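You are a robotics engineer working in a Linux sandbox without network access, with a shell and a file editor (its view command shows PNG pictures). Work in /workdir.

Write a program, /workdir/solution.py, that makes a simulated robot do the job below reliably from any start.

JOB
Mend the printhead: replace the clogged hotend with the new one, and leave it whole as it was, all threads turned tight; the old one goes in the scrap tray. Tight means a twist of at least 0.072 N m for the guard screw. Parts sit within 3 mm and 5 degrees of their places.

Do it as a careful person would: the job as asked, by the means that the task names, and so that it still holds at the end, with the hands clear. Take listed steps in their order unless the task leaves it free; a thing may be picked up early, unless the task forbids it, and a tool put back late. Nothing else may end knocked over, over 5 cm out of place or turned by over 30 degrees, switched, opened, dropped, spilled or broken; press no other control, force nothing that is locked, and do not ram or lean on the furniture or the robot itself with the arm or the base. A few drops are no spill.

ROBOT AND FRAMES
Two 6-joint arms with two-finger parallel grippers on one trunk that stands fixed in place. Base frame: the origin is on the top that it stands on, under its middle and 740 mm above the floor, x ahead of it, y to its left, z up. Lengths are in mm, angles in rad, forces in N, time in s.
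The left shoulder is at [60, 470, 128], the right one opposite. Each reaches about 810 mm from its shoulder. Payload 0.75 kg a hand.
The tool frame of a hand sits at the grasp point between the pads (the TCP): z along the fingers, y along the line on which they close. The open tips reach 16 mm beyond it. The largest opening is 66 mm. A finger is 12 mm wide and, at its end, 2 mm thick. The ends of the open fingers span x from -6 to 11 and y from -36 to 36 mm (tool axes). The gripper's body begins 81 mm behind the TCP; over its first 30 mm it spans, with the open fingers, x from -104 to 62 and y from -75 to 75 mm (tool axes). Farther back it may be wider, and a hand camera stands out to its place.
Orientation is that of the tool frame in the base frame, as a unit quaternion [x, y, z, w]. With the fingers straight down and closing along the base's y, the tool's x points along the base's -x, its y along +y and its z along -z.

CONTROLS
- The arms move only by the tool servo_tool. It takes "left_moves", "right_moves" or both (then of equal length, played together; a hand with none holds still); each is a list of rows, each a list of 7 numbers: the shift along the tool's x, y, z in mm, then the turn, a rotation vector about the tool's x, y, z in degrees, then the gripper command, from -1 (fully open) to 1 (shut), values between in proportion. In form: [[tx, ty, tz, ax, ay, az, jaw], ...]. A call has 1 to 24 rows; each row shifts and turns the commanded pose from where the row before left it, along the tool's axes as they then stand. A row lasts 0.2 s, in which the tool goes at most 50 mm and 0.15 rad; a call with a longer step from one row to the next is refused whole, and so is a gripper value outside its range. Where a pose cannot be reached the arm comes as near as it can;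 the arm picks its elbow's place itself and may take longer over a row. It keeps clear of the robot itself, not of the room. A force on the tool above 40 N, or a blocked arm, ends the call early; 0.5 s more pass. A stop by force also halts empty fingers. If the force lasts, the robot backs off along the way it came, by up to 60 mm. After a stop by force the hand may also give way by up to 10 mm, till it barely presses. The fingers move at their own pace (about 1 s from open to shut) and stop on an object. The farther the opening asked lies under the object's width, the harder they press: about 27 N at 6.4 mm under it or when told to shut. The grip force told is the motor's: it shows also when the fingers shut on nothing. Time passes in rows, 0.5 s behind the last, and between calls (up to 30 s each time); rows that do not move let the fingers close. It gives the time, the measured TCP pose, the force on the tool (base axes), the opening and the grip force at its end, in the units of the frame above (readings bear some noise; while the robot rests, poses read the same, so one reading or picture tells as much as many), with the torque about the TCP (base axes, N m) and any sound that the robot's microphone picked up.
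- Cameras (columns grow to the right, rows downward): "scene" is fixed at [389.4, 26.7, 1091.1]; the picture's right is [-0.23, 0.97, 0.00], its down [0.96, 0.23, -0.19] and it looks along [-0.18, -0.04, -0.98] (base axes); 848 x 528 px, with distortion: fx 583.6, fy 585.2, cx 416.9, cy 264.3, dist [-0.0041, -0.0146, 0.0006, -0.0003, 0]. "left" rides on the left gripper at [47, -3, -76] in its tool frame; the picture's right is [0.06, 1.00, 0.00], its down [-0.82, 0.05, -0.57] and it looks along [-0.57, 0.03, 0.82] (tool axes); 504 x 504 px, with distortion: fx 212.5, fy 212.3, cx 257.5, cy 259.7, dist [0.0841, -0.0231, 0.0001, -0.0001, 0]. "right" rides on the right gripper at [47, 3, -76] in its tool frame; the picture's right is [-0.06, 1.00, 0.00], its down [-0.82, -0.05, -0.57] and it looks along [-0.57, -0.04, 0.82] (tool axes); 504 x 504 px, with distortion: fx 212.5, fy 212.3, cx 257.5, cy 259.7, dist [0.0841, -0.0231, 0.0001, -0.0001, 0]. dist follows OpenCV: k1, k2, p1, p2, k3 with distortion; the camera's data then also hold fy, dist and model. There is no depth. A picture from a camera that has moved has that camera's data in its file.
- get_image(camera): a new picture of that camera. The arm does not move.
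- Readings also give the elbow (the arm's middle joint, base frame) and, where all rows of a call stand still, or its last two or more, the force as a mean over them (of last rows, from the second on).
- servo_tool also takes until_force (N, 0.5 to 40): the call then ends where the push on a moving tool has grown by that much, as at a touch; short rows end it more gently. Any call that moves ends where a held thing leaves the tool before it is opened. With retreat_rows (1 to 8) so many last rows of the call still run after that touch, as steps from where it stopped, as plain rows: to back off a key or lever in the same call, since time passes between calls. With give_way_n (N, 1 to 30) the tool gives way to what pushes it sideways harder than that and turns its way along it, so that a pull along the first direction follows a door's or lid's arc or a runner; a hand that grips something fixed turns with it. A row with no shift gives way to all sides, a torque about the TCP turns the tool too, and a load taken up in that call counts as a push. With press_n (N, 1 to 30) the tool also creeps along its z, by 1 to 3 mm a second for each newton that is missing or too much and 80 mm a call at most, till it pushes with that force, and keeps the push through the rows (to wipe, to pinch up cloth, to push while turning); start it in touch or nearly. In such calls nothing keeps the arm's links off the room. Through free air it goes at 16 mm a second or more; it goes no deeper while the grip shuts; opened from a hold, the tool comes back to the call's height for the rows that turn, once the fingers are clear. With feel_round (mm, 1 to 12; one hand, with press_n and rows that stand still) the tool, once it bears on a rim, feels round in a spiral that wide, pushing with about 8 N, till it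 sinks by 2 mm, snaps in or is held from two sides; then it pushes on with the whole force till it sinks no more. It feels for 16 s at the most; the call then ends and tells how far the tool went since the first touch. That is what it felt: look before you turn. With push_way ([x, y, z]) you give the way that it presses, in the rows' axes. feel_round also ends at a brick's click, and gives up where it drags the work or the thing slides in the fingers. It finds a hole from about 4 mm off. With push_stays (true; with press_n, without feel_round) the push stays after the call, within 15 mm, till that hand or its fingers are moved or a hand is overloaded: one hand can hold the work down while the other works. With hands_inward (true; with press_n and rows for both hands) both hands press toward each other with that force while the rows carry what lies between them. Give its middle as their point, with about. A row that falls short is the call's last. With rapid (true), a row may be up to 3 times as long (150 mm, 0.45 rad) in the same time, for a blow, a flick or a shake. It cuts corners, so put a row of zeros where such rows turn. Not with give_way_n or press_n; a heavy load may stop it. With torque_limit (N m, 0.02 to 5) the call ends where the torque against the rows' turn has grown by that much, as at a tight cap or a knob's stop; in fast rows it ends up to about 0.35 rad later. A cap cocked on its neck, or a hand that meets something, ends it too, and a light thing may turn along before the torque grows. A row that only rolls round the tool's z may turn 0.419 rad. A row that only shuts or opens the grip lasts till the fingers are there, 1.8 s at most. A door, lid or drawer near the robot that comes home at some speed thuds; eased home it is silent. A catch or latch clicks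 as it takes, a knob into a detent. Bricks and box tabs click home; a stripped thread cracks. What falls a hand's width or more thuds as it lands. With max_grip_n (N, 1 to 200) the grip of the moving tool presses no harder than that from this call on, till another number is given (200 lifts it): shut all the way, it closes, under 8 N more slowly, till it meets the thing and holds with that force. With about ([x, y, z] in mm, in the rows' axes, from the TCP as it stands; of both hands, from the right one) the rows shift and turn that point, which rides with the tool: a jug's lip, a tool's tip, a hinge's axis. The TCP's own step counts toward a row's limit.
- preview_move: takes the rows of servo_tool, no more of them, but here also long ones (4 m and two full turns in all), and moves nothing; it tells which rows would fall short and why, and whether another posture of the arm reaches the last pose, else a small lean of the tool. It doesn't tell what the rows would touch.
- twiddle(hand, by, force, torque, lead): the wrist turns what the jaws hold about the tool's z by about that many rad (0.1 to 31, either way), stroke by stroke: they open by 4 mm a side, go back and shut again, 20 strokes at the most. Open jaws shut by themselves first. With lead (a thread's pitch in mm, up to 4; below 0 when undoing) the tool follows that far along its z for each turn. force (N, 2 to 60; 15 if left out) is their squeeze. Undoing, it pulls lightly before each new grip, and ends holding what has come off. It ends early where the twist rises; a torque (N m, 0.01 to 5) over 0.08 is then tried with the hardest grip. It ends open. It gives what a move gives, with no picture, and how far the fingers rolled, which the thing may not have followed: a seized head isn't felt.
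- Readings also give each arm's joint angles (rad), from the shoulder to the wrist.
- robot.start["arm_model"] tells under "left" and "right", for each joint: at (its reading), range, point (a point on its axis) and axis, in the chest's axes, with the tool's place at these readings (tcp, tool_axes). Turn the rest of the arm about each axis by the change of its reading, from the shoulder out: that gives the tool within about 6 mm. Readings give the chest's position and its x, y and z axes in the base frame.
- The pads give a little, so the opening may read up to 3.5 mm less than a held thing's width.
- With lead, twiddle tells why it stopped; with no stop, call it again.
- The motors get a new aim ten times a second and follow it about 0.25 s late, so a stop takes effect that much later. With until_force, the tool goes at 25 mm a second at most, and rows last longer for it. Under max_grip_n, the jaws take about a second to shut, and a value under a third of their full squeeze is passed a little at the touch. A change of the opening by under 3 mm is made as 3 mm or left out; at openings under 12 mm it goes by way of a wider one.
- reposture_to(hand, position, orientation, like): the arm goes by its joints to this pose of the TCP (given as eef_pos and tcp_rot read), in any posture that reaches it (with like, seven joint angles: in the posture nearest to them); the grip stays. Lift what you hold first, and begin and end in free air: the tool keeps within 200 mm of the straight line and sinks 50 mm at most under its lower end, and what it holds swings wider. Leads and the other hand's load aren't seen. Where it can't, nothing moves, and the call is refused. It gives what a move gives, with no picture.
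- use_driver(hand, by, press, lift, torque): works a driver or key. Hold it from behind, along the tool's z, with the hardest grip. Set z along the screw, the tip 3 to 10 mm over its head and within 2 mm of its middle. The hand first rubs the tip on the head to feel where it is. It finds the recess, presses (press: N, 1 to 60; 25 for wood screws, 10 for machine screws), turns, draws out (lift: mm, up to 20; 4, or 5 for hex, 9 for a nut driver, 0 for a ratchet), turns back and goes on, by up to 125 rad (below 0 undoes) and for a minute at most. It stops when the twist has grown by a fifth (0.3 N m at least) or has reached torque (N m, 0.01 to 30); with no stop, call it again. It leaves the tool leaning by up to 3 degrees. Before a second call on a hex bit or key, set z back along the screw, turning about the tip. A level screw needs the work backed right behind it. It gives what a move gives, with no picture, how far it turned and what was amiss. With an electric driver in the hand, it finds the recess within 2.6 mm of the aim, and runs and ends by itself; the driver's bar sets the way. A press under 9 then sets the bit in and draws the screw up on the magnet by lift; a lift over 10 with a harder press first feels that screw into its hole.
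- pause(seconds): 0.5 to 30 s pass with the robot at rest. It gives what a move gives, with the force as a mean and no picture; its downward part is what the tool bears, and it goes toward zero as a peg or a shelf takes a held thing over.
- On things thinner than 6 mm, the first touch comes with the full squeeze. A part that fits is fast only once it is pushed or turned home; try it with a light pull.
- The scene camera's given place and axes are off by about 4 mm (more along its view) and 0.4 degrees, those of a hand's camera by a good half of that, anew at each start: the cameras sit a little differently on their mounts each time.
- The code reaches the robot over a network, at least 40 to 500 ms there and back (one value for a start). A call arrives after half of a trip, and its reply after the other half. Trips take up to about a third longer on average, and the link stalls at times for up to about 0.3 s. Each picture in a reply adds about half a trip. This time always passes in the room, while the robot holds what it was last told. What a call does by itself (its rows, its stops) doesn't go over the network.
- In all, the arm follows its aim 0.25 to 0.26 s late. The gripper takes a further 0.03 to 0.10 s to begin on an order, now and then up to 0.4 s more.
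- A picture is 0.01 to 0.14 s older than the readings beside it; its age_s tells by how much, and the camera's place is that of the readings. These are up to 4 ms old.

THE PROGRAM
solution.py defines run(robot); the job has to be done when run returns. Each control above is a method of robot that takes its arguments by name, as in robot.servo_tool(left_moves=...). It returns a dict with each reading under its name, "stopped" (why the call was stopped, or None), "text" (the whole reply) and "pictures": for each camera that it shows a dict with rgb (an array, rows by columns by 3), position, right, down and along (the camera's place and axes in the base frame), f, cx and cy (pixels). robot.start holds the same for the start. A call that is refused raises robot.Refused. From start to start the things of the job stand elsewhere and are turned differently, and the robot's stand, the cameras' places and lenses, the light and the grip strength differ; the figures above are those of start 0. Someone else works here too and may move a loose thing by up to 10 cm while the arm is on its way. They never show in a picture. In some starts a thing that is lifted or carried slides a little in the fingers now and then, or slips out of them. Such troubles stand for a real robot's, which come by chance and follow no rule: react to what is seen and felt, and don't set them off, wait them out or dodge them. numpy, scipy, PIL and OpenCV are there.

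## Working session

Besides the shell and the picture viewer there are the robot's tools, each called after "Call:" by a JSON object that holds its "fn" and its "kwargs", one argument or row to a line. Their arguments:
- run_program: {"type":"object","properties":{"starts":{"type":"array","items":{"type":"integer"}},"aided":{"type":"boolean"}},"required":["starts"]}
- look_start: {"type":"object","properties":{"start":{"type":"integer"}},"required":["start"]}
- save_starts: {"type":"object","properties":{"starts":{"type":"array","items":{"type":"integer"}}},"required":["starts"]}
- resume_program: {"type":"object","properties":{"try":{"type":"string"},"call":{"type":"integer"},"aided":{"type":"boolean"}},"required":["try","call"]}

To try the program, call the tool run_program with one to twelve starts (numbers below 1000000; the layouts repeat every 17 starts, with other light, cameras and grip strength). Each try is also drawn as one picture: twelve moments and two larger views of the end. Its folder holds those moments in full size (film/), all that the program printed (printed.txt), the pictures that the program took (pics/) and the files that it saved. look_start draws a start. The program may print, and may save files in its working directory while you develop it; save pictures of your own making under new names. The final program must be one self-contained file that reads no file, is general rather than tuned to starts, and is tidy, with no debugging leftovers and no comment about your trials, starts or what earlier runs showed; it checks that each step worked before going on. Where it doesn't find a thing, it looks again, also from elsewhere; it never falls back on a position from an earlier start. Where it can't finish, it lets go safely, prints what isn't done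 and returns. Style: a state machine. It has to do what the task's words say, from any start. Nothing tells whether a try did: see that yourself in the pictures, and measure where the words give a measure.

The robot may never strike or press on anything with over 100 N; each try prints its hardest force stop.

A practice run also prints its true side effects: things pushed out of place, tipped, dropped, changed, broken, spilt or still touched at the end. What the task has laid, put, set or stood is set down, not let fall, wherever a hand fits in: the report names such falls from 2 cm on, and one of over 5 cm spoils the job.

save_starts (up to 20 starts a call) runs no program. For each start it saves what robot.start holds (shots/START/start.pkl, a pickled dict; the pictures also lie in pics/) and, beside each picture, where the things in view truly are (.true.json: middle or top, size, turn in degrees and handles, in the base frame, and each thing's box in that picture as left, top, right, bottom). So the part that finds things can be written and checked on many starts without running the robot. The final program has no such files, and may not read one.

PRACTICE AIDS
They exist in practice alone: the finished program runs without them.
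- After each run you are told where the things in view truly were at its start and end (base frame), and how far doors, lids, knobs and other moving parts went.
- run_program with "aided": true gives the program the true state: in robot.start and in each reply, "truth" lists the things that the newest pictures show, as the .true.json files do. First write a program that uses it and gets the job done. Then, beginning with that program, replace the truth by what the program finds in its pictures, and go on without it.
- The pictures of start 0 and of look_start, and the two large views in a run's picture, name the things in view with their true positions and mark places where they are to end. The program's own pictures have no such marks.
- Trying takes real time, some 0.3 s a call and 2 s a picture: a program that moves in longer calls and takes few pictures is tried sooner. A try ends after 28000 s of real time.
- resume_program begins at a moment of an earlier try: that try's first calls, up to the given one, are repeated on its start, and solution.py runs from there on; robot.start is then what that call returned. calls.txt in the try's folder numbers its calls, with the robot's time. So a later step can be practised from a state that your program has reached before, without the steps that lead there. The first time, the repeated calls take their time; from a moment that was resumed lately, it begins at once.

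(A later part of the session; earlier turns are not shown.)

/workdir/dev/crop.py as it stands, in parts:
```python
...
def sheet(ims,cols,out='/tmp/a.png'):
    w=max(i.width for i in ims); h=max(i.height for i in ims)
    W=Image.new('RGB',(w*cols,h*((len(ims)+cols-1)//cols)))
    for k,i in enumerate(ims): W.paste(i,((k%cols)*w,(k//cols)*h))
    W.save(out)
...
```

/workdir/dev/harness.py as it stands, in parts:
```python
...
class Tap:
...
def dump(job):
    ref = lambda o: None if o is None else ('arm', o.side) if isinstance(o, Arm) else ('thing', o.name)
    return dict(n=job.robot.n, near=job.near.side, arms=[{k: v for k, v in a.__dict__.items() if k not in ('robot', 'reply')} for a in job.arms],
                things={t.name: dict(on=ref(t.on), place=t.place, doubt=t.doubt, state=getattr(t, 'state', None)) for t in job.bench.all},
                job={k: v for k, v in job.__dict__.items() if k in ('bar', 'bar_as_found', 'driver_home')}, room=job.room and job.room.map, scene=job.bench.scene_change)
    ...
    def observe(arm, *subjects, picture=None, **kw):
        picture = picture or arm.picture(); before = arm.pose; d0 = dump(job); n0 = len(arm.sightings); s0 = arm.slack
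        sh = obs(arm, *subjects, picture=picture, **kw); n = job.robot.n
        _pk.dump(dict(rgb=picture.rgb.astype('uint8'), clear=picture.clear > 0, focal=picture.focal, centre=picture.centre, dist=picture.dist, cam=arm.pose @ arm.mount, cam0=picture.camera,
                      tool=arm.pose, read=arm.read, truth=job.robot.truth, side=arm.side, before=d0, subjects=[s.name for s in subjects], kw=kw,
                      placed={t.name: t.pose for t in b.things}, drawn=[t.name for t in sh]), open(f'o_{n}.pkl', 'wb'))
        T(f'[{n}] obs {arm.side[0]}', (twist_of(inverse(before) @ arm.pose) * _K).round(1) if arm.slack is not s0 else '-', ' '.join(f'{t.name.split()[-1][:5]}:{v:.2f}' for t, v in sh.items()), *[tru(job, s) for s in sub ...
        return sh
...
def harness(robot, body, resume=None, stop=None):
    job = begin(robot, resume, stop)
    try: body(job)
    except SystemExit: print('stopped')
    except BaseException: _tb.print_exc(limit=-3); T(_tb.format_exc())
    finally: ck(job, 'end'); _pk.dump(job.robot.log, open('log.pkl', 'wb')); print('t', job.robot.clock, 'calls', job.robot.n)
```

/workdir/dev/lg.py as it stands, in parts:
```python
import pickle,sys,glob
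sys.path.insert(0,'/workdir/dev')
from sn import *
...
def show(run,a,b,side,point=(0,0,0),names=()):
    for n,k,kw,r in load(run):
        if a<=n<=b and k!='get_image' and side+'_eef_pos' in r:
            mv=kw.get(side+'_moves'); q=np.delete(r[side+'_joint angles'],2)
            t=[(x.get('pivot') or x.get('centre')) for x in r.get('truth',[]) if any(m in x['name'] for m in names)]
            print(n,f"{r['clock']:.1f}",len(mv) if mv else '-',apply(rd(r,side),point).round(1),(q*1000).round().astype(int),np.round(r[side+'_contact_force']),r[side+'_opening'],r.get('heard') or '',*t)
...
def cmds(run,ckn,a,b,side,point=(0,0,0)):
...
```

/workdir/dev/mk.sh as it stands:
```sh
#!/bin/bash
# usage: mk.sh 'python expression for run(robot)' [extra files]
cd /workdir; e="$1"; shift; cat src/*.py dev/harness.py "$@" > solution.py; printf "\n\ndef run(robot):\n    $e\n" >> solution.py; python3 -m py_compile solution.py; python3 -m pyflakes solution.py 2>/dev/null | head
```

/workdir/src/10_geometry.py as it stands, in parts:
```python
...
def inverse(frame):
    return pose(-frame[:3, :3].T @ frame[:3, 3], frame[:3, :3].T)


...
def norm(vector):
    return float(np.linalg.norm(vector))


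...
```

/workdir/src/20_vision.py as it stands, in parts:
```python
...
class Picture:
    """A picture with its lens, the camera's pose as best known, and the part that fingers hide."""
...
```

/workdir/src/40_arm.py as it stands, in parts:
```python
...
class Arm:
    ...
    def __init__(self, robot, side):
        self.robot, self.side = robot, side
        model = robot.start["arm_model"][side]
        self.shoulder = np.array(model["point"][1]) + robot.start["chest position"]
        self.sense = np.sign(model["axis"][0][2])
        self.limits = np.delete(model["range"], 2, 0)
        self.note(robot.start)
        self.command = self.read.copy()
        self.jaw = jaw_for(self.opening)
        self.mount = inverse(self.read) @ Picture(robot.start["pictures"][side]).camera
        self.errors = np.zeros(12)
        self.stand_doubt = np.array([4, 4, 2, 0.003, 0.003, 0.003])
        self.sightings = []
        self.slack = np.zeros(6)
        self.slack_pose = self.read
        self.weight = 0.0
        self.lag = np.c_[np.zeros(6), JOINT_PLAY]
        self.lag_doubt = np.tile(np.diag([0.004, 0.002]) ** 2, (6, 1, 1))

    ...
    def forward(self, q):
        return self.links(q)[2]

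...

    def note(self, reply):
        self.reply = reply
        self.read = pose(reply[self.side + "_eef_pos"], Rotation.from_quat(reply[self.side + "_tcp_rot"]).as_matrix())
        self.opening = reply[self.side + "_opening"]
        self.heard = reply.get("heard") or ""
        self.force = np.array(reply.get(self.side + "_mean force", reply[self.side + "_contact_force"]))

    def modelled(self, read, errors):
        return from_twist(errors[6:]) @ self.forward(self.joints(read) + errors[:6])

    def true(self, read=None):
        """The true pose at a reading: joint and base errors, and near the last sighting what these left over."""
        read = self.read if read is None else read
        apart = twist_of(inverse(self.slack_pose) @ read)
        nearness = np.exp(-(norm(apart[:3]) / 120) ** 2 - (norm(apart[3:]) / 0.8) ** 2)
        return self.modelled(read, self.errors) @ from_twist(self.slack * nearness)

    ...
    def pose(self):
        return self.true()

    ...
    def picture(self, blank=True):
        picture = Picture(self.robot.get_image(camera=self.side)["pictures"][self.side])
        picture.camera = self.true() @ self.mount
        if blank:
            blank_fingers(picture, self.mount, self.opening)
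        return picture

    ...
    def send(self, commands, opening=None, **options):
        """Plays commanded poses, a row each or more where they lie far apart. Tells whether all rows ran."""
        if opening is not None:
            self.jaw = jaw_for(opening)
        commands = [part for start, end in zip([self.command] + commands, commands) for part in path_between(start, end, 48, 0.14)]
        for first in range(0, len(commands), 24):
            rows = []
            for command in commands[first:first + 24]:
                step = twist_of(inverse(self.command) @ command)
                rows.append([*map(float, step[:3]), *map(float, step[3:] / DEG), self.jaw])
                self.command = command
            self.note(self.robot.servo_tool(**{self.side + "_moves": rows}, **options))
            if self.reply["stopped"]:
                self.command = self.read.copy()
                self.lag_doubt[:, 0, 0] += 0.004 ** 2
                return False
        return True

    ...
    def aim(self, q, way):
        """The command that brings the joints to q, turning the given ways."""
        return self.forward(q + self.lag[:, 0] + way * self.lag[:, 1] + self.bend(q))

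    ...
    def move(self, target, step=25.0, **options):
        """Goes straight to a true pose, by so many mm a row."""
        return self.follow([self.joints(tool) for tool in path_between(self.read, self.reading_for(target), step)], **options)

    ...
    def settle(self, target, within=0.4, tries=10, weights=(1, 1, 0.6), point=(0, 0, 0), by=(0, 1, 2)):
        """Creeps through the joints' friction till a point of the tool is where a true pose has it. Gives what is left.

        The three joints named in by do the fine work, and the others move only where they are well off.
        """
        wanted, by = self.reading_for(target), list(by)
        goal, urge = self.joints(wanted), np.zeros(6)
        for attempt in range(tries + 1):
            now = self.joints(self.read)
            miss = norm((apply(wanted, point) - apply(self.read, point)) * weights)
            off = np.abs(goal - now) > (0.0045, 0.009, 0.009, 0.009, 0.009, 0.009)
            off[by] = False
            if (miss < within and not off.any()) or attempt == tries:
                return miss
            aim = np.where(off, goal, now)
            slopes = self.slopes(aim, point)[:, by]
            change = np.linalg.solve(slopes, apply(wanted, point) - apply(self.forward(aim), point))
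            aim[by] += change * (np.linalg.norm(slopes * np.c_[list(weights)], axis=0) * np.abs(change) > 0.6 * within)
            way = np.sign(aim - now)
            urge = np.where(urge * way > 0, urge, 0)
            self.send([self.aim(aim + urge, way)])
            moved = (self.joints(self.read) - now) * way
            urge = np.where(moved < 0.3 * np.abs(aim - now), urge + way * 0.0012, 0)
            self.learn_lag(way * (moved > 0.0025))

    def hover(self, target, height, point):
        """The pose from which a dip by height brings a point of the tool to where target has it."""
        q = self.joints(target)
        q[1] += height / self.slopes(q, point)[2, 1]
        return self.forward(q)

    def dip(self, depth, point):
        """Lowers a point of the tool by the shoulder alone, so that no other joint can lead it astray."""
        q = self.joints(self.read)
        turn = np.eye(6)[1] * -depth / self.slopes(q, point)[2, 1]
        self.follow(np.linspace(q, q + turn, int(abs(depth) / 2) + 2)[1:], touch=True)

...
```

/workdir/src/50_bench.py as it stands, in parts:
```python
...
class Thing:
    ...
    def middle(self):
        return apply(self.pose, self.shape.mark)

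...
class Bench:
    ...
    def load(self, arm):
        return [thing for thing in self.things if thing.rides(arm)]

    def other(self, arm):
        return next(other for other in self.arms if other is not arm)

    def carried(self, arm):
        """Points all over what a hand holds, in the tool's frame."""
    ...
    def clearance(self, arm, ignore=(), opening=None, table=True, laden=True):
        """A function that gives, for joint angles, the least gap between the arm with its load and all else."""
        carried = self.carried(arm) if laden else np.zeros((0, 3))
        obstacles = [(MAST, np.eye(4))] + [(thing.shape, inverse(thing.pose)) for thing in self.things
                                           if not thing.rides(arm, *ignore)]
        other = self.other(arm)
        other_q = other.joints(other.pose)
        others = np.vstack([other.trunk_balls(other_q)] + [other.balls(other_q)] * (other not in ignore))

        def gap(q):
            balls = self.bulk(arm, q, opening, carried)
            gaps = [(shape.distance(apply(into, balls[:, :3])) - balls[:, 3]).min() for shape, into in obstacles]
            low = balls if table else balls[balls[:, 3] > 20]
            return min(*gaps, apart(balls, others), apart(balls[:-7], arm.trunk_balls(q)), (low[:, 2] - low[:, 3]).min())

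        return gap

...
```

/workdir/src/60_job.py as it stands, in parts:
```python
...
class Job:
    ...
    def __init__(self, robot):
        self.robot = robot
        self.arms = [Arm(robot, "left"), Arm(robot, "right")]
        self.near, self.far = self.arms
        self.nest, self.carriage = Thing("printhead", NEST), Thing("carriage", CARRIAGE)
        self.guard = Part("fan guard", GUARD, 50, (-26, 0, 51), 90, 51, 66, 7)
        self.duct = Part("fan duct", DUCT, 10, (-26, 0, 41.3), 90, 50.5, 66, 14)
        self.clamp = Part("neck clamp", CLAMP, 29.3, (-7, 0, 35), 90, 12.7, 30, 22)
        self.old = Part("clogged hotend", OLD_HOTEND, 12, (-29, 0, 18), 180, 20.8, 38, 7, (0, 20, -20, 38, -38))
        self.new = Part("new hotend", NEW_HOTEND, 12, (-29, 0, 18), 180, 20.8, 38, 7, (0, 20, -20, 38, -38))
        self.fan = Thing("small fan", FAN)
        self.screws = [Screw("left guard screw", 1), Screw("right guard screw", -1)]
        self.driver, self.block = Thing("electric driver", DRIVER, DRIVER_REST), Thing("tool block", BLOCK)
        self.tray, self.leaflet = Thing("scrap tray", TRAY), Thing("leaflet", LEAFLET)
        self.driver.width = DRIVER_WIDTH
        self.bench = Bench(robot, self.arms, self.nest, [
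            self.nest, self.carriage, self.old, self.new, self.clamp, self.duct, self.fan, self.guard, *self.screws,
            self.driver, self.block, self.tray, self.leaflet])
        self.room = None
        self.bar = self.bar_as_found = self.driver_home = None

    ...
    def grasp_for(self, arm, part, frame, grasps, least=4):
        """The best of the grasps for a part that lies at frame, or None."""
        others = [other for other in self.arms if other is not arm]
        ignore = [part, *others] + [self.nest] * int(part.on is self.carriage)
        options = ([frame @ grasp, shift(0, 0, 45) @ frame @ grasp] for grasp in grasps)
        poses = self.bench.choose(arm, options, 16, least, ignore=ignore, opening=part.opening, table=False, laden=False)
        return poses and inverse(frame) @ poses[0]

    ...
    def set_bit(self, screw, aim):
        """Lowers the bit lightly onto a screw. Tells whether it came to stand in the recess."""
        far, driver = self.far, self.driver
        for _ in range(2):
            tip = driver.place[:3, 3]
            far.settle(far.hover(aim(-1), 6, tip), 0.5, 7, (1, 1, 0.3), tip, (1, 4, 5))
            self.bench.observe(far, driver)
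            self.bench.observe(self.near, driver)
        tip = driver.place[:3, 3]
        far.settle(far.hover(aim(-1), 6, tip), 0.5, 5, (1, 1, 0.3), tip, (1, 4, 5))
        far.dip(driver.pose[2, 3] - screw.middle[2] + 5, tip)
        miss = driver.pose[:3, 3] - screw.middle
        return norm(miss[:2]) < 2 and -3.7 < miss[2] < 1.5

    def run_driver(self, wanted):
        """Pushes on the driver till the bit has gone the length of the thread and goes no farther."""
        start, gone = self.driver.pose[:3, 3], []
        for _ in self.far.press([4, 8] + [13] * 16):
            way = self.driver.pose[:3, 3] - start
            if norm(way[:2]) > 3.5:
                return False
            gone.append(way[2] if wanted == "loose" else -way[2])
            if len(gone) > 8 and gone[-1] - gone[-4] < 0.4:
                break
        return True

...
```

```bash
cd /workdir && cat > dev/tr.sh <<'EOF'
#!/bin/bash
# compact trace: tr.sh NNN [from-pattern]
sed -E 's/ (carri|hoten|clamp|duct|fan|guard|screw|print):[0-9.]+/&/g; s/array//g; s/ +/ /g; s/\[ /[/g; s/ \]/]/g; s/:0\.([0-9][0-9])/\1/g; s/:1\.00/99/g' /workdir/runs/$1*/trace.txt | sed -n "/${2:-.}/,\$p"
EOF
chmod +x dev/tr.sh; dev/tr.sh 045
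```

```text
=== unscrew call 33 t=0
[33] t=0 > work_screws 
=== take_driver call 33 t=0
[35] obs r - drive92 est[246.2 -188.6 8.] true[246. -191. 6.] y-110.3/None t0.7/[0.01, 0.0, 1.0]
[37] obs r - drive94 block78 est[245.6 -188.6 7.9] true[246. -191. 6.] y-109.9/None t0.9/[0.01, 0.0, 1.0] est[260.9 -148.9 36.4] true[261. -151. 35.] y-110.6/-111.0 t0.3/0
[48] obs r - drive89 est[244.5 -187.6 101.8] true[243. -190. 100.] y-110.4/None t0.6/[0.0, 0.0, 1.0]
[48] t=73 > set_bar 
[48] t=73 > turn_screw right guard screw 
[50] obs r [0.1 -0.1 -0.2 -0.3 -0.4 -0.1] print99 carri90 hoten62 clamp00 duct00 fan81 guard70 screw90 screw64 drive89 est[179.4 43.4 81.2] true[180. 41. 80.] y-103.0/None t0.2/[-0.01, 0.0, 1.0] ('H', ([-7.8, -28.9, 81.2]))
[53] obs l [0.7 -0.3 0.5 -0. 0.1 0.] print83 carri65 hoten20 clamp38 duct42 fan75 guard72 screw60 screw70 drive77 est[179.2 44.8 74.2] true[180. 43. 74.] y-103.1/None t0.6/[0.0, -0.01, 1.0] ('H', ([-7.9, -27.5, 74.2]))
[56] obs l [-0.1 0.1 -1.1 0.2 0.2 0.2] print75 carri57 hoten00 clamp80 duct68 fan00 guard85 screw95 screw55 drive85 est[179.3 44.9 73.6] true[180. 42. 72.] y-103.1/None t0.6/[0.0, 0.0, 1.0] ('H', ([-7.7, -27.3, 73.5]))
[56] t=90 > set_bit right guard screw 
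[60] obs r [0.6 0.3 -0.1 -0. 0.1 0.1] print98 carri83 hoten73 clamp00 duct00 fan75 guard77 screw75 screw69 drive62 est[179.4 42.6 65.4] true[181. 42. 67.] y-102.6/None t0.7/[-0.01, -0.02, 1.0] ('H', ([-7.6, -29.7, 65.3]))
[61] obs l [-1. 0.3 0.8 -0.3 0. 0.] print77 carri63 hoten00 clamp77 duct62 fan33 guard86 screw90 screw50 drive75 est[179.4 42.7 65.4] true[181. 42. 67.] y-102.6/None t0.7/[-0.01, -0.02, 1.0] ('H', ([-7.6, -29.7, 65.3]))
[69] obs r [-0. -0.1 -0.3 0.1 -0.1 -0.] print95 carri83 hoten58 clamp00 duct00 fan69 guard74 screw92 screw81 drive64 est[180.4 43. 66.3] true[182. 42. 68.] y-101.6/None t1.2/[-0.02, -0.02, 1.0] ('H', ([-6.6, -29.4, 66.1]))
[70] obs l [-0.8 0.7 0.1 -0.1 -0.1 0.] print82 carri69 hoten00 clamp90 duct62 fan25 guard84 screw85 screw50 drive74 est[180.4 43.1 66.3] true[182. 42. 68.] y-101.6/None t1.2/[-0.02, -0.02, 1.0] ('H', ([-6.7, -29.3, 66.2]))
 -> set_bit True
[71] t=103 > run_driver 
 -> run_driver True
[83] obs r [-0. 0. -0.5 0.1 0. -0.1] print99 carri79 hoten56 clamp00 duct00 fan69 guard72 screw90 screw20 drive79 est[176.7 41.3 79.] true[178. 40. 78.] y-102.6/None t0.2/[0.0, 0.0, 1.0] ('H', ([-10.3, -31.1, 78.9]))
[83] t=112 > screw_height right guard screw
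[84] obs l [-0.6 0.4 0. -0.2 -0.1 0.1] print80 carri66 hoten00 clamp77 duct63 fan50 guard81 screw90 screw55 ('H', ([-7.3, -30. , 64.8])) [([181.0, 100.0, 54.0], -90.0, 0), ([181.0, 40.0, 58.0], 3.0, 0)]
 -> screw_height 3.80324613792304
[85] t=114 > turn_screw left guard screw 
[88] obs r - drive84 est[175.1 102.4 84.4] true[177. 101. 83.] y-101.8/None t0.6/[0.01, 0.0, 1.0]
[91] obs l [0.8 -0.2 -0.5 0.1 -0.1 0.1] print75 carri90 hoten54 clamp25 duct56 fan00 guard72 screw65 screw30 drive82 est[182. 104.3 74.9] true[182. 103. 74.] y-100.9/None t0.7/[-0.01, 0.0, 1.0] ('H', ([-4.5, 31.8, 74.9]))
[94] obs l [0.5 -0.9 -0.8 0.2 0.5 0.1] print78 carri80 hoten12 clamp25 duct48 fan00 guard84 screw70 screw60 drive83 est[181. 104.9 73.9] true[182. 102. 72.] y-100.8/None t0.4/[-0.01, 0.0, 1.0] ('H', ([-5.4, 32.5, 73.8]))
[94] t=132 > set_bit left guard screw 
[102] obs r - drive57 est[179.6 107.4 70.6] true[181. 106. 72.] y-102.0/None t1.5/[-0.01, -0.03, 1.0] ('H', ([-6.8, 34.9, 70.5]))
[103] obs l [-1.1 0.8 2.4 -0.4 -0.4 0.] print79 carri65 hoten12 clamp22 duct45 fan00 guard86 screw60 screw75 drive73 est[179.5 107.6 70.8] true[181. 106. 72.] y-102.0/None t1.5/[-0.01, -0.03, 1.0] ('H', ([-7. , 35.1, 70.8]))
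[111] obs r - drive64 est[179.1 101.5 66.2] true[181. 100. 67.] y-101.2/None t0.3/[-0.01, 0.0, 1.0] ('H', ([-7.5, 29.1, 66.2]))
[112] obs l [-0.5 0.4 0.6 -0.1 -0.2 0.] print78 carri64 hoten12 clamp22 duct50 fan00 guard82 screw80 screw60 drive85 est[179.1 101.7 66.4] true[181. 100. 67.] y-101.2/None t0.3/[-0.01, 0.0, 1.0] ('H', ([-7.6, 29.2, 66.6]))
 -> set_bit True
[118] t=152 > run_driver 
 -> run_driver True
[130] obs r - drive82 est[178.5 99.1 73.8] true[180. 98. 72.] y-101.5/None t0.6/[0.0, 0.01, 1.0] ('H', ([-8.2, 26.6, 74.]))
[130] t=161 > screw_height left guard screw
[131] obs l [-0.1 0.5 -0.9 -0.1 -0.2 0.1] print77 carri62 hoten12 clamp25 duct52 fan00 guard79 screw65 screw45 ('H', ([-6.9, 29.8, 65.5])) [([181.0, 99.0, 58.0], -16.0, 0), ([181.0, 40.0, 58.0], 3.0, 0)]
 -> screw_height 4.482379232327304
[132] t=163 > set_bar 
=== stow_driver call 132 t=163
[134] obs r - drive94 est[242.6 -251.5 95.8] true[241. -254. 94.] y-110.0/None t0.9/[0.0, -0.02, 1.0]
[135] obs r - block99 est[260. -149.5 36.8] true[261. -151. 35.] y-110.8/-111.0 t0.4/0
[149] obs r - drive92 est[245.6 -187.7 7.5] true[245. -190. 6.] y-108.6/None t1.4/[0.01, -0.03, 1.0]
=== guard_off call 149 t=184
=== end call 149 t=184
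```

```bash
cd /workdir && python3 -c "
from dev.lg import *
tip=CK('045',132)['things']['electric driver']['place'][:3,3]
cmds('045',33,49,83,'right',tip)
cmds('045',33,87,130,'right',tip)
sheet([ov('045',n,None,1.3) for n in (60,102)],2)
"
```

```text
49 16 tip [175.6  47.3  83.6] q [1347  159 1499    2  826   33] c-q [  3   2 -24   8  -6   5] ik-q [ 1 -1  1 -1  1  3] [ -2. -12.  -7.]
51 2 tip [176.   50.5  79.1] q [1347  162 1515    2  799   37] c-q [-6  1 -2 21 -5 -5] ik-q [ 1 -3  3 -1 -3  2] [0. 1. 2.]
57 1 tip [176.5  48.4  69.4] q [1347  164 1543    2  773   26] c-q [  0 -28   4  14 -12  -9] ik-q [ 0 -2  2  0 -1  0] [ 3. 15. -1.]
58 1 tip [176.8  48.   69.5] q [1347  164 1543    2  773   24] c-q [ -1 -31  -3  15  -8  -1] ik-q [ 1 -2  0 -1  2  1] [ 3.  8. -5.]
59 1 tip [176.7  48.6  71.3] q [1347  154 1555    2  761   24] c-q [  0 -29  -1  13  -7  -2] ik-q [ 2 -4  5 -3 -5  4] [ 4. 14. -1.]
62 1 tip [176.5  48.   71.1] q [1347  154 1557    3  761   21] c-q [  0 -19  -9  11  -9 -10] ik-q [ 2 -3  1 -4 -1  5] [-1. -1. -5.]
63 1 tip [178.6  47.9  71.3] q [1347  154 1557   -3  761   21] c-q [  1 -18 -10  17 -11 -14] ik-q [ 1 -3  0 -3 -1  4] [ 1.  1. -3.]
64 1 tip [176.8  49.7  71.9] q [1347  154 1555   -3  756   40] c-q [  0 -18  -9  11  -7   2] ik-q [ 0 -3  3  2 -1 -2] [ 0.  1. -3.]
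65 1 tip [176.3  48.   71.4] q [1347  152 1555    0  761   26] c-q [ -1 -16  -8  14  -4  -9] ik-q [ 0 -1  2  5  1 -4] [-1. -0. -6.]
66 1 tip [175.9  49.   71.8] q [1347  152 1555    5  759   21] c-q [ -1 -16 -10  14  -8 -14] ik-q [ 1 -1  3  0  0  0] [-1.  1. -4.]
67 1 tip [177.2  49.4  72.2] q [1347  152 1555    5  756    5] c-q [  0 -16  -9  14  -6 -12] ik-q [ 1 -1  2  1  1  0] [ 0. -0. -5.]
68 1 tip [177.3  48.7  71.9] q [1347  152 1555    5  759    2] c-q [  0 -16 -10  16  -3  -2] ik-q [ 1 -2  3  0 -1  1] [ 0.  0. -5.]
71 6 tip [177.6  48.7  65.1] q [1347  166 1555    5  757    2] c-q [ 0 -1 -9 15 -3 -4] ik-q [ 0 -2  3  2 -2 -1] [-1. -4. -2.]
72 1 tip [176.3  46.7  61.9] q [1349  169 1555    7  763    2] c-q [-2  5 -2 13 -2 -4] ik-q [ 0 -1  3 -2 -2  2] [-0. -4.  0.]
73 1 tip [177.6  49.6  61.2] q [1347  171 1562    7  745    2] c-q [-1 12 12 14  1 -6] ik-q [ 1 -2  2 -1 -1  0] [-0.  3. 12.]
74 1 tip [177.4  51.1  61.7] q [1347  169 1564    7  740    2] c-q [-1 23 24 14 11 -7] ik-q [ 2 -1  2 -1 -3  3] [-0.  1. 14.]
75 1 tip [177.4  50.9  63.7] q [1349  166 1564    7  740    2] c-q [-4 24 23 15 18 -9] ik-q [-2 -1  0  4  1 -5] [ 0.  5. 18.]
76 1 tip [177.6  50.8  65.1] q [1349  162 1564    7  742    2] c-q [-4 27 16 12 28 -7] ik-q [ 0 -1  3 -2 -3  2] [-0. -2. 12.]
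77 1 tip [177.3  48.7  66. ] q [1347  164 1555    7  757    0] c-q [-3 26 16 13 29 -6] ik-q [ 1 -1  1 -1  1  2] [ 0. -4.  8.]
78 1 tip [177.   48.2  66. ] q [1347  164 1553    7  761    0] c-q [-3 26 15 14 28 -7] ik-q [ 0 -1  3  1 -1  0] [-1. -2.  8.]
79 1 tip [176.8  47.6  66. ] q [1347  164 1553    9  763    0] c-q [-3 26 15 10 25 -6] ik-q [ 1 -1  0 -2  2  3] [-0. -3. 10.]
80 1 tip [176.9  47.8  66. ] q [1347  166 1552    9  766    0] c-q [-4 24 17 10 17 -8] ik-q [ 1 -2  0 -2 -1  3] [-1. -5.  9.]
81 5 tip [178.6  48.6  74. ] q [1347  150 1550    2  764    2] c-q [  0 -28  -9  20  -3  -4] ik-q [ 0 -1  2  1  0  0] [ 3.  9. -5.]
82 2 tip [173.9  47.5  81. ] q [1347  152 1522    7  803   31] c-q [ -6   2 -27  10   4   7] ik-q [ 1 -3  4  1 -2  2] [ -4. -13.  -8.]
87 4 tip [172.7 108.6  86.9] q [1370  361 1197   12  916   37] c-q [  1   2 -24  14  -1 -13] ik-q [ 0 -2  5  0 -2 -1] [ -3. -15.  -8.]
89 3 tip [177.5 111.4  79.3] q [1370  368 1215    3  885   21] c-q [ -7  -3   3   5 -12  -2] ik-q [0 1 0 0 2 1] [-1.  2.  3.]
95 1 tip [177.1 108.9  64. ] q [1374  372 1257  -14  852   54] c-q [  2 -37   8   9 -17   7] ik-q [-1 -1  2  0 -2  1] [ 5. 18.  0.]
96 1 tip [175.5 107.9  68.2] q [1374  360 1265  -19  848   79] c-q [ -2 -36  -8  16  -5  -2] ik-q [-1 -3  4  1 -2  0] [ 3.  6. -7.]
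97 1 tip [175.4 110.9  71.8] q [1374  356 1265  -16  840   77] c-q [ -2 -37   2   9 -12  -7] ik-q [-1 -3  4  2 -3 -3] [ 2. 16. -1.]
98 1 tip [176.9 110.1  70.6] q [1374  354 1271  -17  836   63] c-q [ -2 -24  -5  14  -1 -13] ik-q [ 0 -2  3 -1 -2  0] [ 2. 11. -2.]
99 1 tip [175.9 106.6  69. ] q [1374  354 1271  -17  848   70] c-q [ -1 -11 -19  10  -2   4] ik-q [ 0 -2  3 -1 -2  2] [ -2. -10.  -9.]
100 1 tip [177.3 108.6  73.3] q [1374  354 1258  -24  853   82] c-q [ -1  -8 -17  17  -6  -3] ik-q [ 0 -1  3 -1 -1  2] [ -1. -12.  -8.]
101 1 tip [176.8 113.5  76. ] q [1374  354 1257  -10  840   47] c-q [ -1  -6  -9  15  -1 -10] ik-q [ 0 -2  3  1 -3 -1] [1. 4. 0.]
104 1 tip [173.8 109.1  73.5] q [1374  354 1257    2  855   31] c-q [-11  -5 -10  17   4 -10] ik-q [ 0 -1  2  1 -1 -1] [-0. -1. -2.]
105 1 tip [175.6 107.6  72.2] q [1368  356 1258    5  859   31] c-q [ -9  -5 -12   9  -7   4] ik-q [ 1 -2  2  0 -3  2] [ -3. -12.  -6.]
106 1 tip [177.7 108.4  72.2] q [1368  358 1257    3  853   17] c-q [ -3  -5 -10  13  -5  -7] ik-q [ 1 -2  1 -1  1  2] [ -2. -10.  -5.]
107 1 tip [177.7 108.7  72.3] q [1368  358 1257    0  853   26] c-q [ -3  -6 -12  13  -3   3] ik-q [ 0 -2  1  2  0 -1] [-1. -4. -3.]
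108 1 tip [176.8 108.8  72.1] q [1368  358 1257    3  853   28] c-q [ -4  -4 -12  10   1   7] ik-q [ 0 -2  3  1 -1  1] [-2. -9. -5.]
109 1 tip [176.7 108.7  71.6] q [1368  360 1257    3  853   28] c-q [ -3  -5 -10  12  -4  -2] ik-q [-1 -2  1  4  1 -3] [ -2. -10.  -5.]
110 1 tip [176.7 107.5  71.1] q [1368  360 1257    5  857   21] c-q [ -4 -19 -12  13  -8  -9] ik-q [ 0 -2  0  1  2  0] [-2. -7. -8.]
113 1 tip [177.  107.8  71.4] q [1368  360 1255    7  857   16] c-q [ -4  -5 -11  10  -8 -10] ik-q [ 0 -3  3  0  0 -1] [-2. -7. -3.]
114 1 tip [177.7 108.1  70.1] q [1368  361 1255    5  857   16] c-q [ -3  -4 -10  13  -9 -14] ik-q [ 0  0  1  1  0 -2] [ -2. -10.  -4.]
115 1 tip [177.7 109.7  70.9] q [1368  361 1255    5  852   12] c-q [ -4 -32   5  12 -14  -1] ik-q [ 0 -1  2  2 -1  0] [ 2. 16.  0.]
116 1 tip [178.1 110.   70.7] q [1368  361 1257    5  848   12] c-q [ -3 -34  11  13 -15  -3] ik-q [ 0 -2  3  1 -1  0] [ 3. 16.  0.]
117 1 tip [177.3 108.5  68.7] q [1368  361 1262    7  850   12] c-q [ -3 -19  -2  10  -6  -4] ik-q [ 0 -2  3 -1 -4  1] [ 0.  2. -3.]
118 5 tip [177.  107.6  61.7] q [1370  368 1269    3  841   12] c-q [-5 -1 -3 14 -4 -2] ik-q [0 0 0 0 2 2] [-1. -7. -0.]
119 1 tip [177.  107.6  61.2] q [1370  370 1269    5  841   12] c-q [-5  7  4 12  3 -2] ik-q [-1 -3  5  1 -3 -2] [-2. -5.  4.]
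120 1 tip [176.9 107.6  61.7] q [1370  370 1267    5  843   10] c-q [-4 18 12 10  8  2] ik-q [-1 -3  5  0 -2  2] [-2. -9.  7.]
121 1 tip [176.8 107.9  63. ] q [1372  370 1264    0  846   23] c-q [-6 31 21 13 17 -9] ik-q [-1 -1  0 -1  1  1] [-1. -8. 14.]
122 1 tip [177.1 108.6  64.5] q [1372  368 1262    2  846   16] c-q [-6 32 20 14 21 -9] ik-q [-1 -1  3 -2 -1  2] [-2. -7. 14.]
123 1 tip [177.4 108.6  65.8] q [1370  372 1251    2  857   14] c-q [ -5  29  24  15  20 -10] ik-q [ 0 -1  0  1  2  0] [-2. -7. 11.]
124 1 tip [177.6 108.8  65.8] q [1370  372 1250    2  859   14] c-q [-5 26 25 15 20 -9] ik-q [ 1 -2  3 -2 -4  3] [-1. -1. 13.]
125 1 tip [177.7 108.8  65.8] q [1370  372 1250    2  859   14] c-q [ -5  24  28  17  21 -11] ik-q [ 0 -2  3 -2 -4  3] [-1. -1. 12.]
126 1 tip [177.7 108.8  65.8] q [1370  372 1250    2  859   14] c-q [ -5  21  30  19  22 -13] ik-q [ 0 -2  3 -2 -4  3] [ 1.  6. 15.]
127 1 tip [177.2 107.3  65.8] q [1370  372 1250    7  862    3] c-q [-5 19 33 15 19 -4] ik-q [ 0 -2  2 -1  0  2] [ 1.  3. 11.]
128 5 tip [179.  108.2  71.7] q [1370  361 1251    2  859    3] c-q [ -4 -35   2  15  -6  -1] ik-q [-1 -1  2 -1 -1  1] [ 3. 17. -0.]
129 2 tip [176.5 105.3  76. ] q [1370  363 1229    0  894   33] c-q [-11  -5 -17  12  -6   5] ik-q [-1 -1  0  1  0  0] [ -4. -15.  -8.]
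```

View /tmp/a.png

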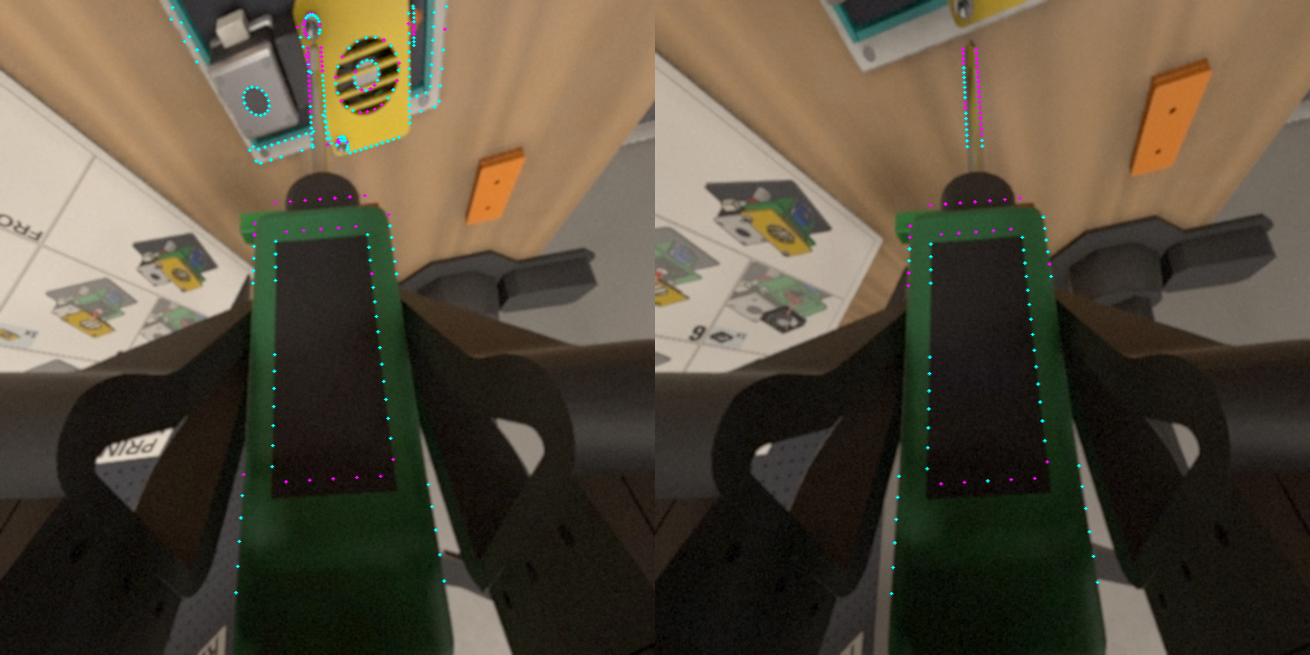

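```bash
cd /workdir && cat > dev/ed.py <<'EOF'
import glob
def sub(f,a,b,n=1):
    f=glob.glob(f'/workdir/src/{f}*.py')[0] if f.isdigit() else f
    s=open(f).read(); assert a in s,(f,a); assert n==0 or s.count(a)==n,(f,a,s.count(a)); open(f,'w').write(s.replace(a,b))
def between(f,a,b,new):
    f=glob.glob(f'/workdir/src/{f}*.py')[0] if f.isdigit() else f
    s=open(f).read(); i=s.index(a); j=s.index(b,i+1) if b else len(s); open(f,'w').write(s[:i]+new+s[j:])
EOF
python3 - <<'EOF'
import sys; sys.path.insert(0,'/workdir/dev')
from ed import *
between('40',"    def note(self","    def modelled",'''    def note(self, reply):
        """Takes in the readings of a reply. The joints tell the hand's turn more steadily than its quaternion does."""
        self.reply = reply
        self.read = pose(reply[self.side + "_eef_pos"], self.forward(np.delete(reply[self.side + "_joint angles"], 2))[:3, :3])
        self.opening = reply[self.side + "_opening"]
        self.heard = reply.get("heard") or ""

''')
sub('40','''        self.mount = inverse(self.read) @ Picture(robot.start["pictures"][side]).camera
''','''        tool = pose(self.read[:3, 3], Rotation.from_quat(robot.start[side + "_tcp_rot"]).as_matrix())
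        self.mount = self.given_mount = inverse(tool) @ Picture(robot.start["pictures"][side]).camera
        self.other = None
''')
sub('40','''        picture.camera = self.true() @ self.mount
''','''        self.read = picture.camera @ inverse(self.given_mount)
        picture.camera = self.pose @ self.mount
''')
sub('40','''            self.note(self.robot.servo_tool(**{self.side + "_moves": rows}, **options))
''','''            self.note(self.robot.servo_tool(**{self.side + "_moves": rows}, **options))
            self.other.note(self.reply)
''')
sub('40',"self.send([self.aim(aim + urge, way)])","self.send([self.aim(aim + urge, way)] * 2)")
sub('50','''    def other(self, arm):
        return next(other for other in self.arms if other is not arm)

''','')
sub('50','self.other(arm)','arm.other',2)
sub('60','''        self.near, self.far = self.arms
''','''        self.near, self.far = self.arms
        self.near.other, self.far.other = self.far, self.near
''')
sub('60','''        others = [other for other in self.arms if other is not arm]
        ignore = [part, *others] +''','''        ignore = [part, arm.other] +''')
between('60',"        far, driver = self.far, self.driver\n        for _ in range(2):","        miss = driver",'''        far, driver = self.far, self.driver
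        far.move(far.hover(aim(-1), 7, driver.place[:3, 3]), 2)
        for within in (1.0, 0.6):
            self.bench.observe(self.near, driver)
            tip = driver.place[:3, 3]
            far.settle(far.hover(aim(-1), 7, tip), within, 6, (1, 1, 0.2), tip, (1, 4, 5))
        far.dip(driver.pose[2, 3] - screw.middle[2] + 5, tip)
''')
sub('60',"if norm(way[:2]) > 3.5:","if norm(way[:2]) > 5:")
sub('dev/harness.py',"if k not in ('robot', 'reply')","if k not in ('robot', 'reply', 'other')")
EOF
python3 -c "
import pickle,numpy as np
s=pickle.load(open('shots/2/start.pkl','rb')); p=s['pictures']['left']; print({k:v for k,v in p.items() if k!='rgb'})"
```

```text
{'position': array([285.9, 115.3, 331. ]), 'right': array([-0.0531,  0.9985,  0.016 ]), 'down': array([0.8253, 0.0349, 0.5636]), 'along': array([ 0.5622,  0.0431, -0.8258]), 'f': 212.5, 'cx': 257.5, 'cy': 259.7, 'fy': 212.3, 'dist': array([ 0.0841, -0.0231,  0.0001, -0.0001,  0.    ]), 'model': 'radial', 'age_s': 0.02}
```

```bash
cd /workdir && python3 - <<'EOF'
import sys; sys.path.insert(0,'/workdir/dev')
from ed import *
sub('40','''        tool = pose(self.read[:3, 3], Rotation.from_quat(robot.start[side + "_tcp_rot"]).as_matrix())
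        self.mount = self.given_mount = inverse(tool) @''','''        self.mount = self.given_mount = inverse(self.read) @''')
EOF
dev/mk.sh "harness(robot, lambda j: j.run('guard_off'), resume=('045',149), stop='fetch_new')"; tail -2 runs/045*/calls.txt
```

```text
148 184.5 s servo_tool
149 184.6 s get_image
```

Call:
{"fn": "resume_program", "kwargs": {
  "try": "045_start2",
  "call": 149,
  "aided": true
}}

```text
start 2: the program ran to its end; ended at 257 s after 57 calls; force stops 0; side effects: none; picture: runs/046_start2/film.png
truly, at the start (base frame, mm): new hotend middle [41.0, -123.0, 11.0], turned -133.0 degrees; neck clamp middle [181.0, 70.0, 35.0], turned -90.0 degrees; fan duct middle [162.0, 70.0, 29.0], turned -90.0 degrees; small fan middle [159.0, 70.0, 49.0], turned -90.0 degrees; fan guard middle [162.0, 70.0, 53.0], turned -90.0 degrees; guard screw middle [181.0, 40.0, 54.0], turned -90.0 degrees; clogged hotend middle [156.0, 70.0, 23.0], turned -90.0 degrees; scrap tray top [68.0, -275.0, 4.0], turned -90.0 degrees; electric cross screwdriver middle [247.0, -191.0, 159.0], turned -111.0 degrees; cross screwdriver middle [276.0, -113.0, 101.0], turned -111.0 degrees; way bar (green end pushed in: it drives in; red: o middle [252.0, -193.0, 108.0], slid to -5.0 (shut -5.0, open 5.0); leaflet middle [482.0, 96.0, 133.0], turned -84.0 degrees; tool block middle [261.0, -151.0, 35.0], turned -111.0 degrees; printhead carriage middle [188.0, 70.0, 30.0], turned -90.0 degrees; scrap tray middle [68.0, -275.0, 13.0], turned -90.0 degrees
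truly, at the end (base frame, mm): new hotend middle [41.0, -123.0, 11.0], turned -133.0 degrees; neck clamp middle [180.0, 70.0, 35.0], turned -90.0 degrees; fan duct middle [162.0, 71.0, 29.0], turned -90.0 degrees; small fan middle [159.0, 71.0, 49.0], turned -90.0 degrees; fan guard middle [123.0, 209.0, 3.0], turned -90.0 degrees; clogged hotend middle [156.0, 71.0, 23.0], turned -90.0 degrees; scrap tray top [68.0, -275.0, 4.0], turned -90.0 degrees; printhead carriage middle [188.0, 70.0, 30.0], turned -90.0 degrees; electric cross screwdriver middle [247.0, -194.0, 159.0], turned -110.0 degrees; cross screwdriver middle [276.0, -113.0, 101.0], turned -111.0 degrees; screw block middle [48.0, 240.0, 7.0], turned -90.0 degrees; tool block middle [261.0, -151.0, 35.0], turned -111.0 degrees; way bar (green end pushed in: it drives in; red: o middle [251.0, -195.0, 108.0], slid to -5.0 (shut -5.0, open 5.0); electric cross screwdriver shaft middle [245.0, -191.0, 55.0], turned to 10284.2 degrees (shut 0.0, open 360.0); leaflet middle [482.0, 96.0, 133.0], turned -84.0 degrees; scrap tray middle [68.0, -275.0, 13.0], turned -90.0 degrees
truly, parts that move: way bar (green end pushed in: it drives in; red: o slides from -5 (shut) to 5 (open) mm: -5 at the start, -5 to -5 on the way, -5 at the end; electric cross screwdriver shaft turns from 0 (shut) to 360 (open) degrees: -0 at the start, -0 to 10284.2 on the way, 10284.2 at the end
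duct_off: the fan duct does not come off
stopped
t 256.5 calls 206
```

```bash
cd /workdir && dev/tr.sh 046
```

```text
=== guard_off call 149 t=0
[149] t=0 > map_room
[154] t=192 > take left fan guard
[156] obs l [2.3 -0.9 0.8 -0.1 -0.2 0.1] print83 carri57 hoten44 clamp25 duct33 fan75 guard88 screw80 screw50
[158] obs l [0.1 -0.4 0.2 -0. -0.1 0.1] print84 carri53 hoten00 clamp12 duct58 fan62 guard85 screw55 screw75 est[161. 72.2 53.3] true[162. 70. 54.] y-89.4/-90.0 t0.2/0 ('H', ([-25.9, 0.1, 56.9]))
[165] t=205 > draw_off fan guard
[167] obs l [-0.2 -0.1 -0. -0. -0.1 -0.] print80 carri99 hoten00 clamp38 duct75 fan00 guard54 screw55 screw05 est[161.9 70.3 60.3] true[164. 68. 62.] y-88.2/-90.0 t4.2/1 ('H', ([-24.1, -1.2, 63.7]))
[168] obs l [0.1 -0. -0. -0. -0. -0.] print78 carri99 hoten00 clamp12 duct67 fan00 guard94 screw10 screw10 est[162.1 70.3 61.8] true[164. 68. 62.] y-89.2/-90.0 t0.6/1 ('H', ([-23.7, -1.5, 65.1]))
[170] obs l [0.1 0.2 -0.1 -0.1 -0.1 -0.] print78 carri99 hoten00 clamp38 duct67 fan00 guard93 screw15 screw20 est[161.8 71.1 64.4] true[163. 68. 65.] y-89.1/-90.0 t0.8/1 ('H', ([-24.1, -0.7, 67.7]))
[172] obs l [0.1 -0. -0. 0. 0.1 -0.] print80 carri99 hoten00 clamp00 duct83 fan00 guard58 screw55 screw05 est[161.7 71.1 71.6] true[163. 68. 73.] y-88.4/-90.0 t3.7/0 ('H', ([-25. , -0.6, 75.1]))
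[173] obs l [-0.1 0. 0.1 -0. 0. -0.] print84 carri99 hoten00 clamp25 duct75 fan00 guard51 screw00 screw80 est[161.9 71.3 72.2] true[163. 68. 74.] y-89.8/-90.0 t8.4/1 ('H', ([-24.4, -0.8, 75.6]))
 -> draw_off True
[173] t=210 > park fan guard
[173] t=210 > free_spot left fan guard 
[173] t=210 > lay left fan guard 
[175] obs l [0.3 -1.4 1.1 0.1 0.1 0.1] print80 carri49 hoten61 clamp36 duct73 fan75 guard55 screw70 screw15 est[120.4 209.6 47.6] true[123. 209. 50.] y-87.9/-89.0 t8.5/9 ('H', ([-65. , 138.8, 50.9]))
[176] obs l [0.1 -0.1 -0.1 -0. 0. -0.] print77 carri46 hoten61 clamp27 duct70 fan81 guard99 screw15 screw10 est[120.3 210.3 49.3] true[123. 209. 50.] y-88.2/-89.0 t9.4/9 ('H', ([-65.5, 139.2, 52.7]))
[179] t=220 > let_go left fan guard 
[183] obs l [1.1 -0.4 0. -0. -0.1 -0.1] print75 carri88 hoten65 clamp40 duct89 fan99 guard95 screw95 screw35 est[120. 210.7 2.9] true[123. 209. 3.] y-89.0/-90.0 t0.1/0 ('H', ([-65.4, 139.3, 6.3]))
=== duct_off call 183 t=223
[183] t=223 > remove fan duct
[183] t=223 > take left fan duct
[185] obs l [1.7 -0.2 0.2 0. -0.1 0.1] print86 carri86 hoten74 clamp06 duct80 fan99
[187] obs l [-0.3 0.1 0.2 0. -0.1 -0.] print96 carri85 hoten62 clamp06 duct78 fan99 est[161.2 71.4 29.3] true[162. 69. 29.] y-89.3/-90.0 t0.2/0 ('H', ([-25.8, -0.5, 44.4]))
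[196] t=237 > draw_off fan duct
[202] obs l [-0.3 -0.3 -0.1 -0. 0.1 0.1] print85 carri86 hoten38 clamp08 duct79 fan99 est[160.4 73.8 32.1] true[162. 72. 32.] y-89.7/-90.0 t1.8/2 ('H', ([-26.1, 0.7, 45.]))
[203] t=253 > let_go left fan duct carriage
 -> draw_off False
=== recover call 206 t=256
=== end call 206 t=256
```

```bash
cd /workdir && python3 -c "
from dev.lg import *
show('046',158,171,'left',(0,0,0),['fan guard','carriage'])
show('046',187,206,'left',(0,0,0),['duct','carriage'])
sheet([ov('046',n,(100,60,420,380),2) for n in (167,172,173,202)],2)
"
```

```text
159 198.6 2 [159.1  62.3  81.1] [1323  283 1695   21 1148 -243] [-1.  1.  2.] 66.0  [162.0, 70.0, 54.0] [188.0, 70.0, 30.0]
160 199.6 2 [160.   58.2  83.8] [1323  283 1684   19 1145 -220] [ 1. -2. -4.] 66.0  [162.0, 70.0, 54.0] [188.0, 70.0, 30.0]
161 200.6 2 [159.   63.1  80.7] [1323  278 1703   19 1140 -234] [  2. -11.  -2.] 66.0  [162.0, 70.0, 54.0] [188.0, 70.0, 30.0]
162 201.7 3 [159.7  60.7  69.2] [1323  297 1717   21 1100 -223] [-0. -2.  4.] 66.0  [162.0, 70.0, 54.0] [188.0, 70.0, 30.0]
163 202.7 2 [159.7  60.8  68.8] [1323  297 1719   19 1100 -223] [ 0. -2.  1.] 66.0  [162.0, 70.0, 54.0] [188.0, 70.0, 30.0]
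164 203.7 2 [159.2  61.7  67.7] [1323  297 1723   19 1096 -223] [ 0. -6.  2.] 66.0  [162.0, 70.0, 54.0] [188.0, 70.0, 30.0]
165 205.4 2 [159.2  61.9  67.6] [1323  297 1724   19 1096 -223] [ 1. -4.  2.] 51.0  [163.0, 70.0, 54.0] [188.0, 70.0, 30.0]
166 206.8 4 [159.9  59.9  75.5] [1323  290 1705   19 1117 -223] [-0. -1. -4.] 51.0  [164.0, 68.0, 62.0] [188.0, 70.0, 30.0]
169 209.0 2 [159.7  60.5  78.1] [1323  283 1705   19 1122 -223] [ 2. -7. -4.] 51.0  [163.0, 68.0, 65.0] [188.0, 70.0, 30.0]
171 210.5 2 [159.7  60.5  87.1] [1323  272 1689   19 1150 -223] [-1. -1. -5.] 51.0  [163.0, 68.0, 73.0] [188.0, 70.0, 30.0]
188 228.4 2 [159.2  61.1  74.1] [1323  298 1698   23 1136 -215] [ 1. -0.  2.] 65.8  [162.0, 69.0, 29.0] [188.0, 70.0, 30.0]
189 229.4 2 [159.1  61.7  72.5] [1323  298 1703   21 1129 -215] [ 2. -7.  0.] 65.8  [162.0, 69.0, 29.0] [188.0, 70.0, 30.0]
190 230.4 2 [159.6  59.8  74.2] [1323  298 1698   21 1129 -215] [-2.  6. -2.] 65.8  [162.0, 69.0, 29.0] [188.0, 70.0, 30.0]
191 231.6 3 [159.3  61.6  56.4] [1323  319 1730   23 1077 -223] [-1. -1.  3.] 65.8  [162.0, 69.0, 29.0] [188.0, 70.0, 30.0]
192 232.6 2 [159.7  60.2  57.3] [1323  319 1724   21 1079 -225] [-0.  1. -5.] 65.8  [162.0, 69.0, 29.0] [188.0, 70.0, 30.0]
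193 233.6 2 [159.1  62.6  55.9] [1323  318 1733   21 1075 -225] [  4. -11.  -1.] 65.8  [162.0, 69.0, 29.0] [188.0, 70.0, 30.0]
194 234.6 2 [160.   58.9  59.5] [1323  318 1721   21 1077 -225] [ 0.  1. -5.] 65.8  [162.0, 69.0, 29.0] [188.0, 70.0, 30.0]
195 235.6 2 [158.9  62.8  55.7] [1323  318 1737   21 1075 -225] [ 3. -9. -2.] 65.8  [162.0, 69.0, 29.0] [188.0, 70.0, 30.0]
196 237.0 2 [158.4  64.1  55.9] [1325  316 1737   21 1080 -225] [ 2. -3. -1.] 51.0  [162.0, 70.0, 29.0] [188.0, 70.0, 30.0]
197 238.3 4 [158.2  65.5  58.1] [1325  316 1730   21 1100 -225] [  1.  -2. -13.] 51.0  [162.0, 71.0, 31.0] [188.0, 71.0, 31.0]
198 241.8 14 [158.8  66.1  59.2] [1325  311 1731   16 1100 -225] [-0.  9. -5.] 51.0  [162.0, 72.0, 32.0] [188.0, 71.0, 32.0]
199 245.2 14 [158.8  65.9  59. ] [1323  312 1730   19 1101 -227] [-2. 11. -4.] 51.0  [162.0, 71.0, 32.0] [188.0, 71.0, 32.0]
200 248.6 14 [158.7  66.2  60. ] [1323  309 1731   17 1100 -230] [-0.  9. -6.] 51.0  [162.0, 72.0, 33.0] [188.0, 71.0, 33.0]
201 252.0 14 [158.  66.  59.] [1326  311 1733   16 1098 -225] [-2.  8. -7.] 51.0  [162.0, 72.0, 32.0] [188.0, 71.0, 32.0]
203 253.2 1 [158.3  64.8  56.5] [1325  314 1738   17 1082 -225] [ 0. -2.  5.] 51.0  [162.0, 71.0, 30.0] [188.0, 70.0, 30.0]
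204 253.9 1 [158.3  64.9  56.5] [1325  314 1738   17 1084 -225] [-0.  1. -1.] 51.0  [162.0, 71.0, 30.0] [188.0, 70.0, 30.0]
205 255.1 2 [158.3  64.6  56.4] [1325  314 1738   17 1080 -225] [ 2. -7.  1.] 65.8  [162.0, 71.0, 29.0] [188.0, 70.0, 30.0]
206 256.5 4 [157.6  66.4  99.6] [1326  255 1669   17 1216 -225] [ 0. -0. -6.] 65.8  [162.0, 71.0, 29.0] [188.0, 70.0, 30.0]
```

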